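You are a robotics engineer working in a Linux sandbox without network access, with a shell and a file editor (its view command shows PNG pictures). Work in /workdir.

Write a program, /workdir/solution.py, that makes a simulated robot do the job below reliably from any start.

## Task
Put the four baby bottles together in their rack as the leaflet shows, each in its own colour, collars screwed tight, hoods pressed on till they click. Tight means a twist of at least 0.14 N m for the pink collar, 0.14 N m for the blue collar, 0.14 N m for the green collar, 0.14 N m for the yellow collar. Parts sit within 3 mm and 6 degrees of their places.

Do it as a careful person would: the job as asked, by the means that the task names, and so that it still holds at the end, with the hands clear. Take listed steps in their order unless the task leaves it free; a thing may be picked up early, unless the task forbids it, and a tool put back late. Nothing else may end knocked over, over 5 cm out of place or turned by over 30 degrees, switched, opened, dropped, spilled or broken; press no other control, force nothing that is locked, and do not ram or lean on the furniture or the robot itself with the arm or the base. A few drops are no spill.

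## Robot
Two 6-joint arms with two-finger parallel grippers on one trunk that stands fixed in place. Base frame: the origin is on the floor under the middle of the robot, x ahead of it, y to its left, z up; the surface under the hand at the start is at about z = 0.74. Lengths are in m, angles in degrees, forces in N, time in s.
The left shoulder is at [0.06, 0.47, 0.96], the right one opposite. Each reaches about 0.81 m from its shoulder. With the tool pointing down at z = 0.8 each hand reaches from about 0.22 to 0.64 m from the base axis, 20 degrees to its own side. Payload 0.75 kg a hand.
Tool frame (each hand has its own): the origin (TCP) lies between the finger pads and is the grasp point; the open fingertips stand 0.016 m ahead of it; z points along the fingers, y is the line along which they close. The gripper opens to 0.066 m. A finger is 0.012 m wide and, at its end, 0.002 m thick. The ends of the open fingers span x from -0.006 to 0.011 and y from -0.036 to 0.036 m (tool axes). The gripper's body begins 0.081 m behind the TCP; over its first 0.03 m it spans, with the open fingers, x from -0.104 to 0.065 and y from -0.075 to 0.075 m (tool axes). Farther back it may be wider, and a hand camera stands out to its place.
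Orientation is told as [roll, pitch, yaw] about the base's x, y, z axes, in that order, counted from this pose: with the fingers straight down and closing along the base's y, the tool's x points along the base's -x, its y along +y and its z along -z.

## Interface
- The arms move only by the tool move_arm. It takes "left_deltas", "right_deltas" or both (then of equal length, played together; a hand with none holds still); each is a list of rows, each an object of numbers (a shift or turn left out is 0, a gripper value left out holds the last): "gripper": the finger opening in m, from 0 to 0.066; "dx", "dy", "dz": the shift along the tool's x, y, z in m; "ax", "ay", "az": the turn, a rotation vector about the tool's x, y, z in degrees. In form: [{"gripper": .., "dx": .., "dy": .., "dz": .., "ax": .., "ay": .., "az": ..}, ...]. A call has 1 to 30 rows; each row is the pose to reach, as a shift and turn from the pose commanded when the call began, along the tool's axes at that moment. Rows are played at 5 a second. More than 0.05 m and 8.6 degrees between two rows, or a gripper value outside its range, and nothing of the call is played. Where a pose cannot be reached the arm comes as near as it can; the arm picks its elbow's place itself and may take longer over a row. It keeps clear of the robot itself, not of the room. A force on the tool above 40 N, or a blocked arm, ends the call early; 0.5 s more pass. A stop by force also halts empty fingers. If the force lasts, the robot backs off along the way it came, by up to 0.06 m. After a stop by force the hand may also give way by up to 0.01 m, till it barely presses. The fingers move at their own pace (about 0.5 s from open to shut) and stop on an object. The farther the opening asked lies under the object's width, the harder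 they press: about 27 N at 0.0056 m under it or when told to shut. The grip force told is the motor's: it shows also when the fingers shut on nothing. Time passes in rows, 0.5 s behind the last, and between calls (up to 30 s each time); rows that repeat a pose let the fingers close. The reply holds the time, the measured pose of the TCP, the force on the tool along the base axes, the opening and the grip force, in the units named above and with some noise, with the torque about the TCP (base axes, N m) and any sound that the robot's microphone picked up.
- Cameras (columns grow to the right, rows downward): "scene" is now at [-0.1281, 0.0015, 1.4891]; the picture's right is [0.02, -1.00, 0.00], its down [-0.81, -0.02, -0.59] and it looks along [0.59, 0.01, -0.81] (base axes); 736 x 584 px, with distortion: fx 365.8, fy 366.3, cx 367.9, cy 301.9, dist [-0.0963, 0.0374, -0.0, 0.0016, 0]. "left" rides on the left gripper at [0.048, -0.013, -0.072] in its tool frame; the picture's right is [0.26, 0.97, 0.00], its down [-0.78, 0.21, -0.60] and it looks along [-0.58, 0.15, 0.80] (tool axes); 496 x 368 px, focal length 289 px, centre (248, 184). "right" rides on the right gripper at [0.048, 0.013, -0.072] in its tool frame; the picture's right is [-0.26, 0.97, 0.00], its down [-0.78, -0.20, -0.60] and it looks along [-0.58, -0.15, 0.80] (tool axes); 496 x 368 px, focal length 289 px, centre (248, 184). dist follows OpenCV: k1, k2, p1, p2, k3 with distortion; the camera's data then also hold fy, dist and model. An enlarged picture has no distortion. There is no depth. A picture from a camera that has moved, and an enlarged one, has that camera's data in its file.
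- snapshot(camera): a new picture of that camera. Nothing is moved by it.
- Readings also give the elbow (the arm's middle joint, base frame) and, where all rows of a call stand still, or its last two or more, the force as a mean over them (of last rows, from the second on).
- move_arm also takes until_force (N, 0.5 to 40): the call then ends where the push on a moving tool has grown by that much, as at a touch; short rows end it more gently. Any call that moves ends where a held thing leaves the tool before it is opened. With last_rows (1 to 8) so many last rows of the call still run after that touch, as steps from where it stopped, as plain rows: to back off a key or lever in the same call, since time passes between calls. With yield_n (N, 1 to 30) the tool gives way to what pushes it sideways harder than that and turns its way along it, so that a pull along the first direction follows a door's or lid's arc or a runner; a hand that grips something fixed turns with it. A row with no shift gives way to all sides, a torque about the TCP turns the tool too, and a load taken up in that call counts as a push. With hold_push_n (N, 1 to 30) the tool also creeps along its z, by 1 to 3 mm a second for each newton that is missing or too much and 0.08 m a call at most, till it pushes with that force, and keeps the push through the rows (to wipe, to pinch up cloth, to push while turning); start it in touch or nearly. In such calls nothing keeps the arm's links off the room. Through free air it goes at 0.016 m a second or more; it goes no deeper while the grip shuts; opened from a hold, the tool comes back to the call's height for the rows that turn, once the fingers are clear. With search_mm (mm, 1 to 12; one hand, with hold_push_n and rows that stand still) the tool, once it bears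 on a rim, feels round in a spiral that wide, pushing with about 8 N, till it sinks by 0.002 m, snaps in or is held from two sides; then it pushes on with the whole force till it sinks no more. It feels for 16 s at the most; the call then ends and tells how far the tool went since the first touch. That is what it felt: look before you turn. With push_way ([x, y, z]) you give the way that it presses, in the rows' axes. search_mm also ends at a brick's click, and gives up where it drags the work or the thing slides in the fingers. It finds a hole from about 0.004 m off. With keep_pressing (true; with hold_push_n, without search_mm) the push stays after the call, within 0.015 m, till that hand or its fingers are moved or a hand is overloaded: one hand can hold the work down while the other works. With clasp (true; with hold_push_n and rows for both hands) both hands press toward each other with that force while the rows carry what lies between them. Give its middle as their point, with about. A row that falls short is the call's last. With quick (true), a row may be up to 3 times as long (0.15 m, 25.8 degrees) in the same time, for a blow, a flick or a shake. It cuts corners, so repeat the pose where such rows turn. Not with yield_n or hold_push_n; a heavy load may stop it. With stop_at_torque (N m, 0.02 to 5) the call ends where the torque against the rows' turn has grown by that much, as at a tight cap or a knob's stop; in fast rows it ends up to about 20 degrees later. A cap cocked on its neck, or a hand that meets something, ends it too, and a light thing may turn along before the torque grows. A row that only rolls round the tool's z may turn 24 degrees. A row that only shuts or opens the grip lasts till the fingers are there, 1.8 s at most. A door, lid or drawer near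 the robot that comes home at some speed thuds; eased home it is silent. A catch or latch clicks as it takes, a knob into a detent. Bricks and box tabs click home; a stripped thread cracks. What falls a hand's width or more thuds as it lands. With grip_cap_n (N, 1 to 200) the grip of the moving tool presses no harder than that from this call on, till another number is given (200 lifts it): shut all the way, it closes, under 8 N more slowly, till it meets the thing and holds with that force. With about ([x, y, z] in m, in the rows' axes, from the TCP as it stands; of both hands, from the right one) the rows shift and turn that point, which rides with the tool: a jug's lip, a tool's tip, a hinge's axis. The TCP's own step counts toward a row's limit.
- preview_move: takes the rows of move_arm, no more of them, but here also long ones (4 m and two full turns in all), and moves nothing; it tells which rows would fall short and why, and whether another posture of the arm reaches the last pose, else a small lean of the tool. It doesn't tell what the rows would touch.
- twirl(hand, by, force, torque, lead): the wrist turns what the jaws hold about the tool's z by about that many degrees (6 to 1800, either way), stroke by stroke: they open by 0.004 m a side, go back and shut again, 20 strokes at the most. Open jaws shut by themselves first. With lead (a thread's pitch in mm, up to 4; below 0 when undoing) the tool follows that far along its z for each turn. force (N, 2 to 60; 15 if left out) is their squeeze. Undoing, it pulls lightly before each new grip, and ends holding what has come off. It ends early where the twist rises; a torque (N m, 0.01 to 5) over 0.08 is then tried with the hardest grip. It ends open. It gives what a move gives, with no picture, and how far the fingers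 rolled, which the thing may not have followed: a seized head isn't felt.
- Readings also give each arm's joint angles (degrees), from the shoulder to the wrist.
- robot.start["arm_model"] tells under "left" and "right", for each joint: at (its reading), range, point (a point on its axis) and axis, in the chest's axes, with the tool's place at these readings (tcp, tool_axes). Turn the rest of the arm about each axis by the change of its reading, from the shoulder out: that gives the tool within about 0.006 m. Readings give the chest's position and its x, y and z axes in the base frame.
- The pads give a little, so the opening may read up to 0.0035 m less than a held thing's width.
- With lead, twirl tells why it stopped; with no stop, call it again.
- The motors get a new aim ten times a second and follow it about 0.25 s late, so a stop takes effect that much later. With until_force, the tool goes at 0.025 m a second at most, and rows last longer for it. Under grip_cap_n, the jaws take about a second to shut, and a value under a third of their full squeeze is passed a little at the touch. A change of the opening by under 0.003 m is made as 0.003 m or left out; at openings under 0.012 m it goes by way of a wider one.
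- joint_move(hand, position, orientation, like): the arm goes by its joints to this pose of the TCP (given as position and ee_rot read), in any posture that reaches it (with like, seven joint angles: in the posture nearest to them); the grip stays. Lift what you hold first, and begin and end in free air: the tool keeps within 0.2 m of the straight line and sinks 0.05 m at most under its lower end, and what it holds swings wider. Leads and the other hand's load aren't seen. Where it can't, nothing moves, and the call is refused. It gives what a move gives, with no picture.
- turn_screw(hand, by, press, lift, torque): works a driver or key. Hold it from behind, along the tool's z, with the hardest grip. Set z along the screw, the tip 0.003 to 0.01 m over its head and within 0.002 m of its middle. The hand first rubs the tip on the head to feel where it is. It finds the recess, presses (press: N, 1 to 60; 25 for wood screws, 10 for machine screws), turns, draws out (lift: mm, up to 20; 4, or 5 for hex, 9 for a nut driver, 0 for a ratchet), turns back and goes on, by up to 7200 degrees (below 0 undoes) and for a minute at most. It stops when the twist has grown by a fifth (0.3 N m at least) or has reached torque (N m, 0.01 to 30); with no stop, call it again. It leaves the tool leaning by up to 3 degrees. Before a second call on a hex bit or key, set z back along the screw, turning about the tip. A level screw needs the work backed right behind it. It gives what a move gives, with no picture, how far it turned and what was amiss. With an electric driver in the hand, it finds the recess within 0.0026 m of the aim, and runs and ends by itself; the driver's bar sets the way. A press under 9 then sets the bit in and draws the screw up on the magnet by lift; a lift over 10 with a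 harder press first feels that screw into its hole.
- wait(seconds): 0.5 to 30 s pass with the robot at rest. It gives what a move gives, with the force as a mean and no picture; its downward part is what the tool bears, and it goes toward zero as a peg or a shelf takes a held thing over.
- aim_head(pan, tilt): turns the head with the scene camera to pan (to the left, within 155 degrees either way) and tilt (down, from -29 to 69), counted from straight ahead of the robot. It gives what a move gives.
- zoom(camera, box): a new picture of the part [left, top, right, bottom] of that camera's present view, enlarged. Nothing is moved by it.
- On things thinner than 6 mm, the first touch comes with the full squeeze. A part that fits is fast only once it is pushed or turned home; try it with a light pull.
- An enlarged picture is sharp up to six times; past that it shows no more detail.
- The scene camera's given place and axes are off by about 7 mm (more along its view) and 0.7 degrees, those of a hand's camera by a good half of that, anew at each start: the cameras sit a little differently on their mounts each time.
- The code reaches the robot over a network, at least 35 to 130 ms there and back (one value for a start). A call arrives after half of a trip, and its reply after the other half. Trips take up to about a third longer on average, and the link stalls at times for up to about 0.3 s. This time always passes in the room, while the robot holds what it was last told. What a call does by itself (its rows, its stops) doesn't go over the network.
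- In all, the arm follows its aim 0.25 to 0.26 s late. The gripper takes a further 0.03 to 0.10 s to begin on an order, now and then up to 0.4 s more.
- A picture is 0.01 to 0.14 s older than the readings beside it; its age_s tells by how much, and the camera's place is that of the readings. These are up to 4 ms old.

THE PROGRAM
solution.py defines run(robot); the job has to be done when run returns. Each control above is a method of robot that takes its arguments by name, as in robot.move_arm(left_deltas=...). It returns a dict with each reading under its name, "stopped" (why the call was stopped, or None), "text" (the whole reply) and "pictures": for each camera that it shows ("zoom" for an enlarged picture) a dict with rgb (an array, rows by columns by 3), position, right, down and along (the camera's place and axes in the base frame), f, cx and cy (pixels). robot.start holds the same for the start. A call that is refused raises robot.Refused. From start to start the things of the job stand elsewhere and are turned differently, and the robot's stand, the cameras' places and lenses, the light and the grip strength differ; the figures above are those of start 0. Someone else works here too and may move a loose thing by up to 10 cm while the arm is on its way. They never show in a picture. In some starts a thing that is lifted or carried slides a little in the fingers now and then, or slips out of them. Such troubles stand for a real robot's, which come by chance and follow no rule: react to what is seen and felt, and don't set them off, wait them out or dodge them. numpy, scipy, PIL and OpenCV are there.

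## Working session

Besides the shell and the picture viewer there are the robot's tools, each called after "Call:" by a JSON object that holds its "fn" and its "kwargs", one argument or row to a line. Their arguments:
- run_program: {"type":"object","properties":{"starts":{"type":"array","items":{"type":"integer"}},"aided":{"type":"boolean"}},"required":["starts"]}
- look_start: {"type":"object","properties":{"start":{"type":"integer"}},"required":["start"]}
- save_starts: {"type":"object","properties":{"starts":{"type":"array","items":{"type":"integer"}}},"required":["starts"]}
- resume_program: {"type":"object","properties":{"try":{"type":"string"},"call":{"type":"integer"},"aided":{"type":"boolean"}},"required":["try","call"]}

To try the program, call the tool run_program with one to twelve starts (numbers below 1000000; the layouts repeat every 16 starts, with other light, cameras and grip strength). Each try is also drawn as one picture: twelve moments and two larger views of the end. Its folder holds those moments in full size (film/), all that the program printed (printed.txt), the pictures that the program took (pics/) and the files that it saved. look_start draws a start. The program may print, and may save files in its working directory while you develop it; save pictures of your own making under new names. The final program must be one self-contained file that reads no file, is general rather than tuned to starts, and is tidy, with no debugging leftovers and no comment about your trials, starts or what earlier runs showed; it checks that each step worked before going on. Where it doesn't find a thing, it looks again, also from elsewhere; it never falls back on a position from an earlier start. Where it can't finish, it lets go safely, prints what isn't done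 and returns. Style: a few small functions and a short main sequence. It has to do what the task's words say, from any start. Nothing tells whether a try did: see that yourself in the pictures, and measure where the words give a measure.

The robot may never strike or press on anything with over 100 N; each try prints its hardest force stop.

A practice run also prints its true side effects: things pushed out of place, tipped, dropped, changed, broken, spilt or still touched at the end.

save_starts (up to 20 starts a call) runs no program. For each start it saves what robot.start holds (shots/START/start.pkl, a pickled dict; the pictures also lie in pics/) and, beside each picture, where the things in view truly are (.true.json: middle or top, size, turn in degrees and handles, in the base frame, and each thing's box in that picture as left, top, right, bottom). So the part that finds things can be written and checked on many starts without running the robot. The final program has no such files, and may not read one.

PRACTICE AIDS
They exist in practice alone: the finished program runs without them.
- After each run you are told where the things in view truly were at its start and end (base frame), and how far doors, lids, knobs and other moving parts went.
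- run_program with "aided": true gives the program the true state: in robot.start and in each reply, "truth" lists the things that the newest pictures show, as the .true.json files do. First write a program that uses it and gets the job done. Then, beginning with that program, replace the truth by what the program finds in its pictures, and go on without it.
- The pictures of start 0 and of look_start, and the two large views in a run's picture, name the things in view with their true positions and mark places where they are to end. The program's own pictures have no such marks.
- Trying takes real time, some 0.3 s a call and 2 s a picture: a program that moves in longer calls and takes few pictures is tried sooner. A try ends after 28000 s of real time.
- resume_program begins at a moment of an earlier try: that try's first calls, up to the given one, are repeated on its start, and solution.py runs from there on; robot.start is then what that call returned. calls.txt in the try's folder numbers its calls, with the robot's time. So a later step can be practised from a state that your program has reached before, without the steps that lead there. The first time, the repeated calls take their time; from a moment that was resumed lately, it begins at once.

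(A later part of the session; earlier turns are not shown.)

View /workdir/v/a.png

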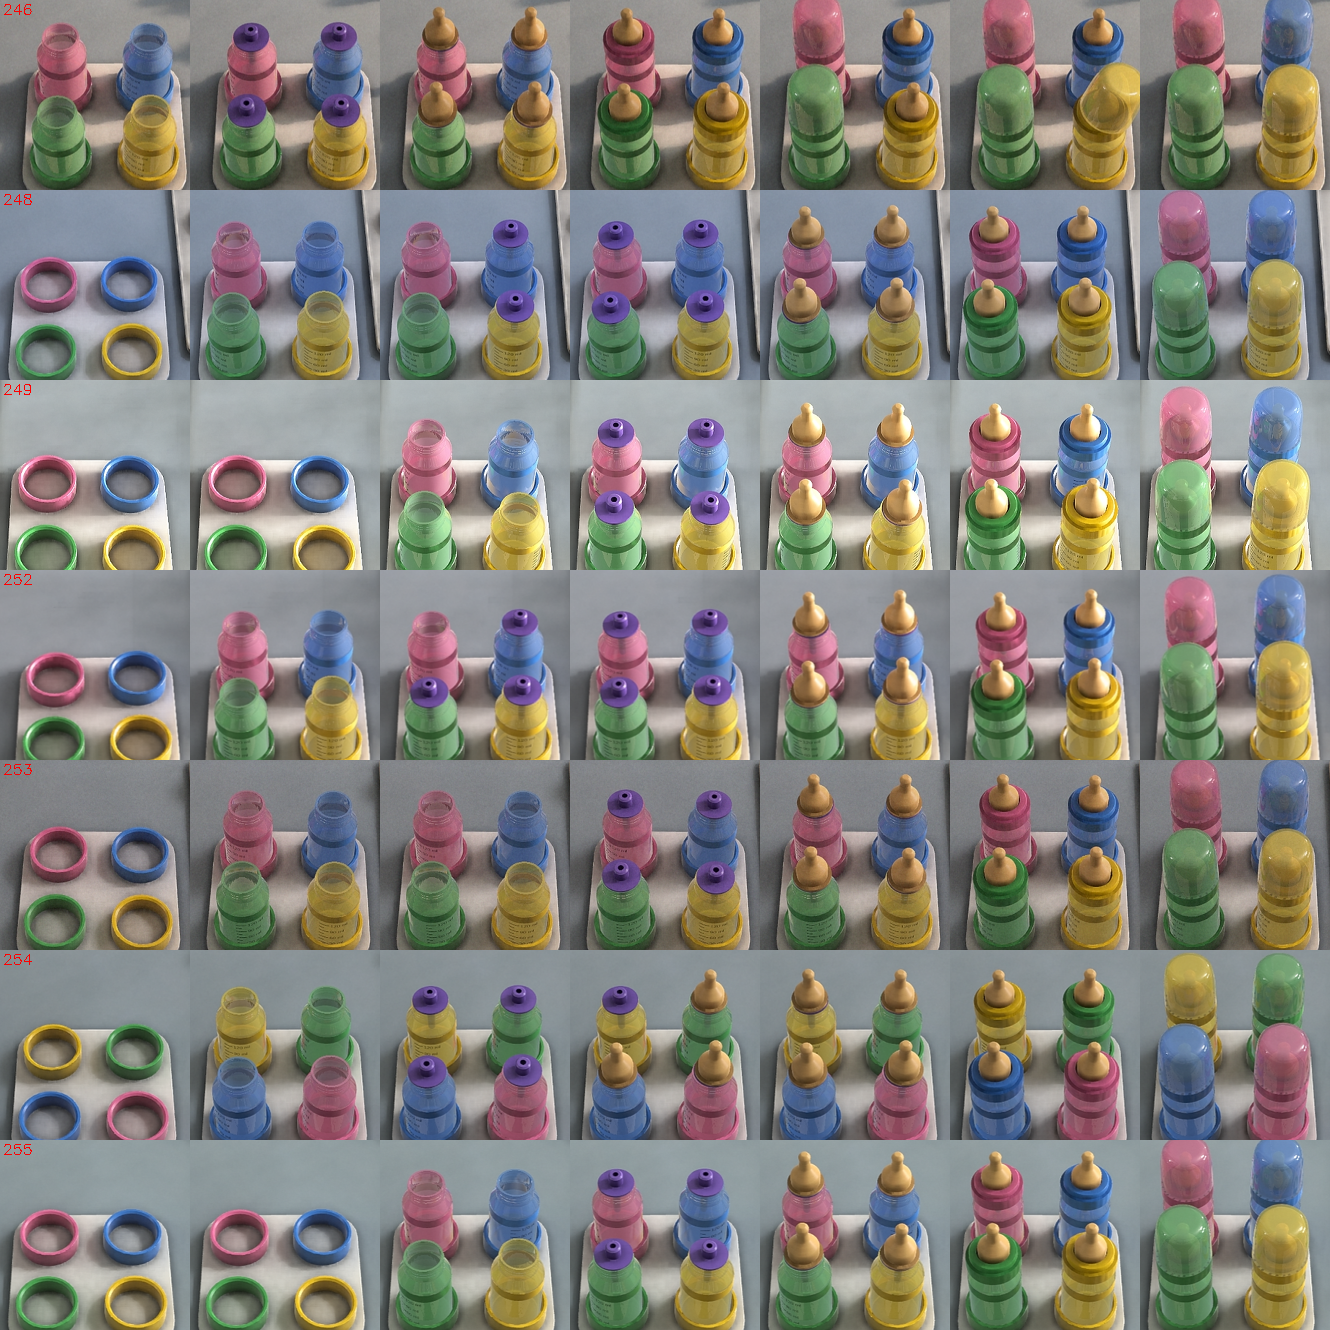

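View /workdir/v/b.png

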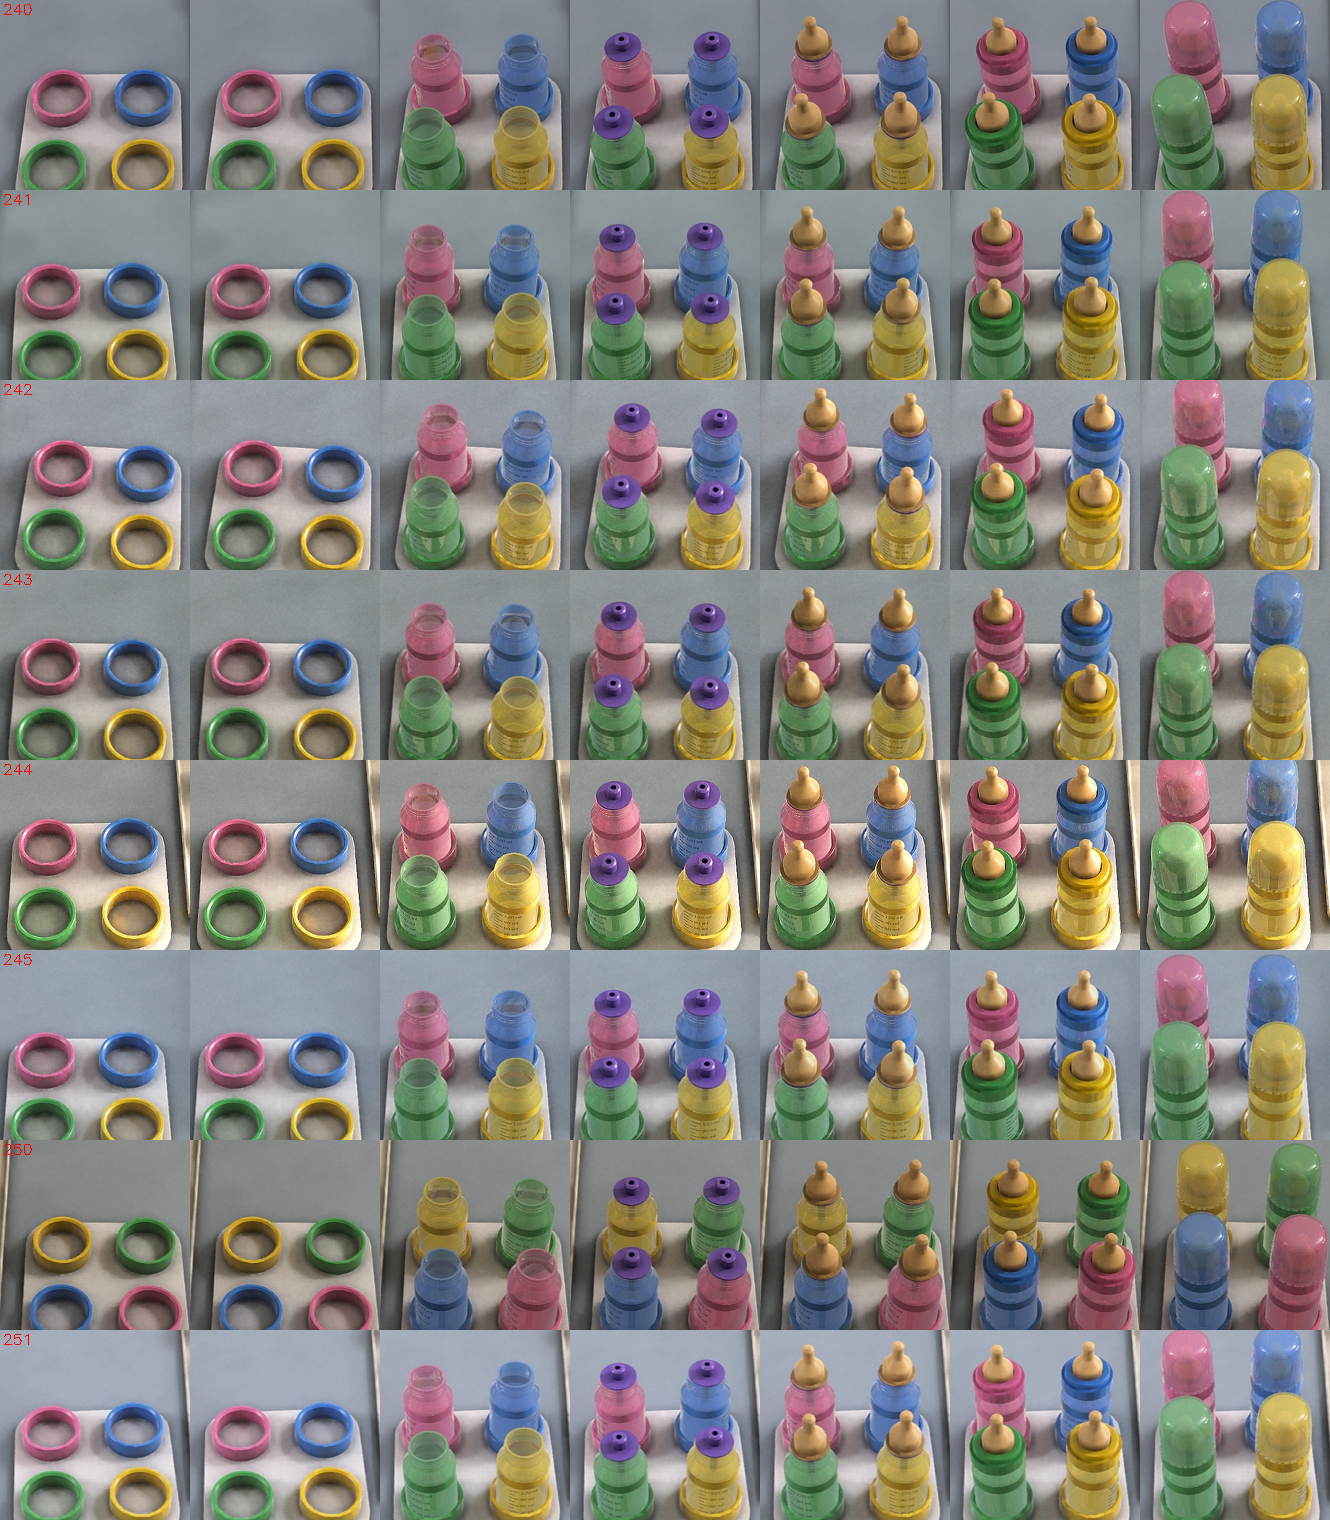

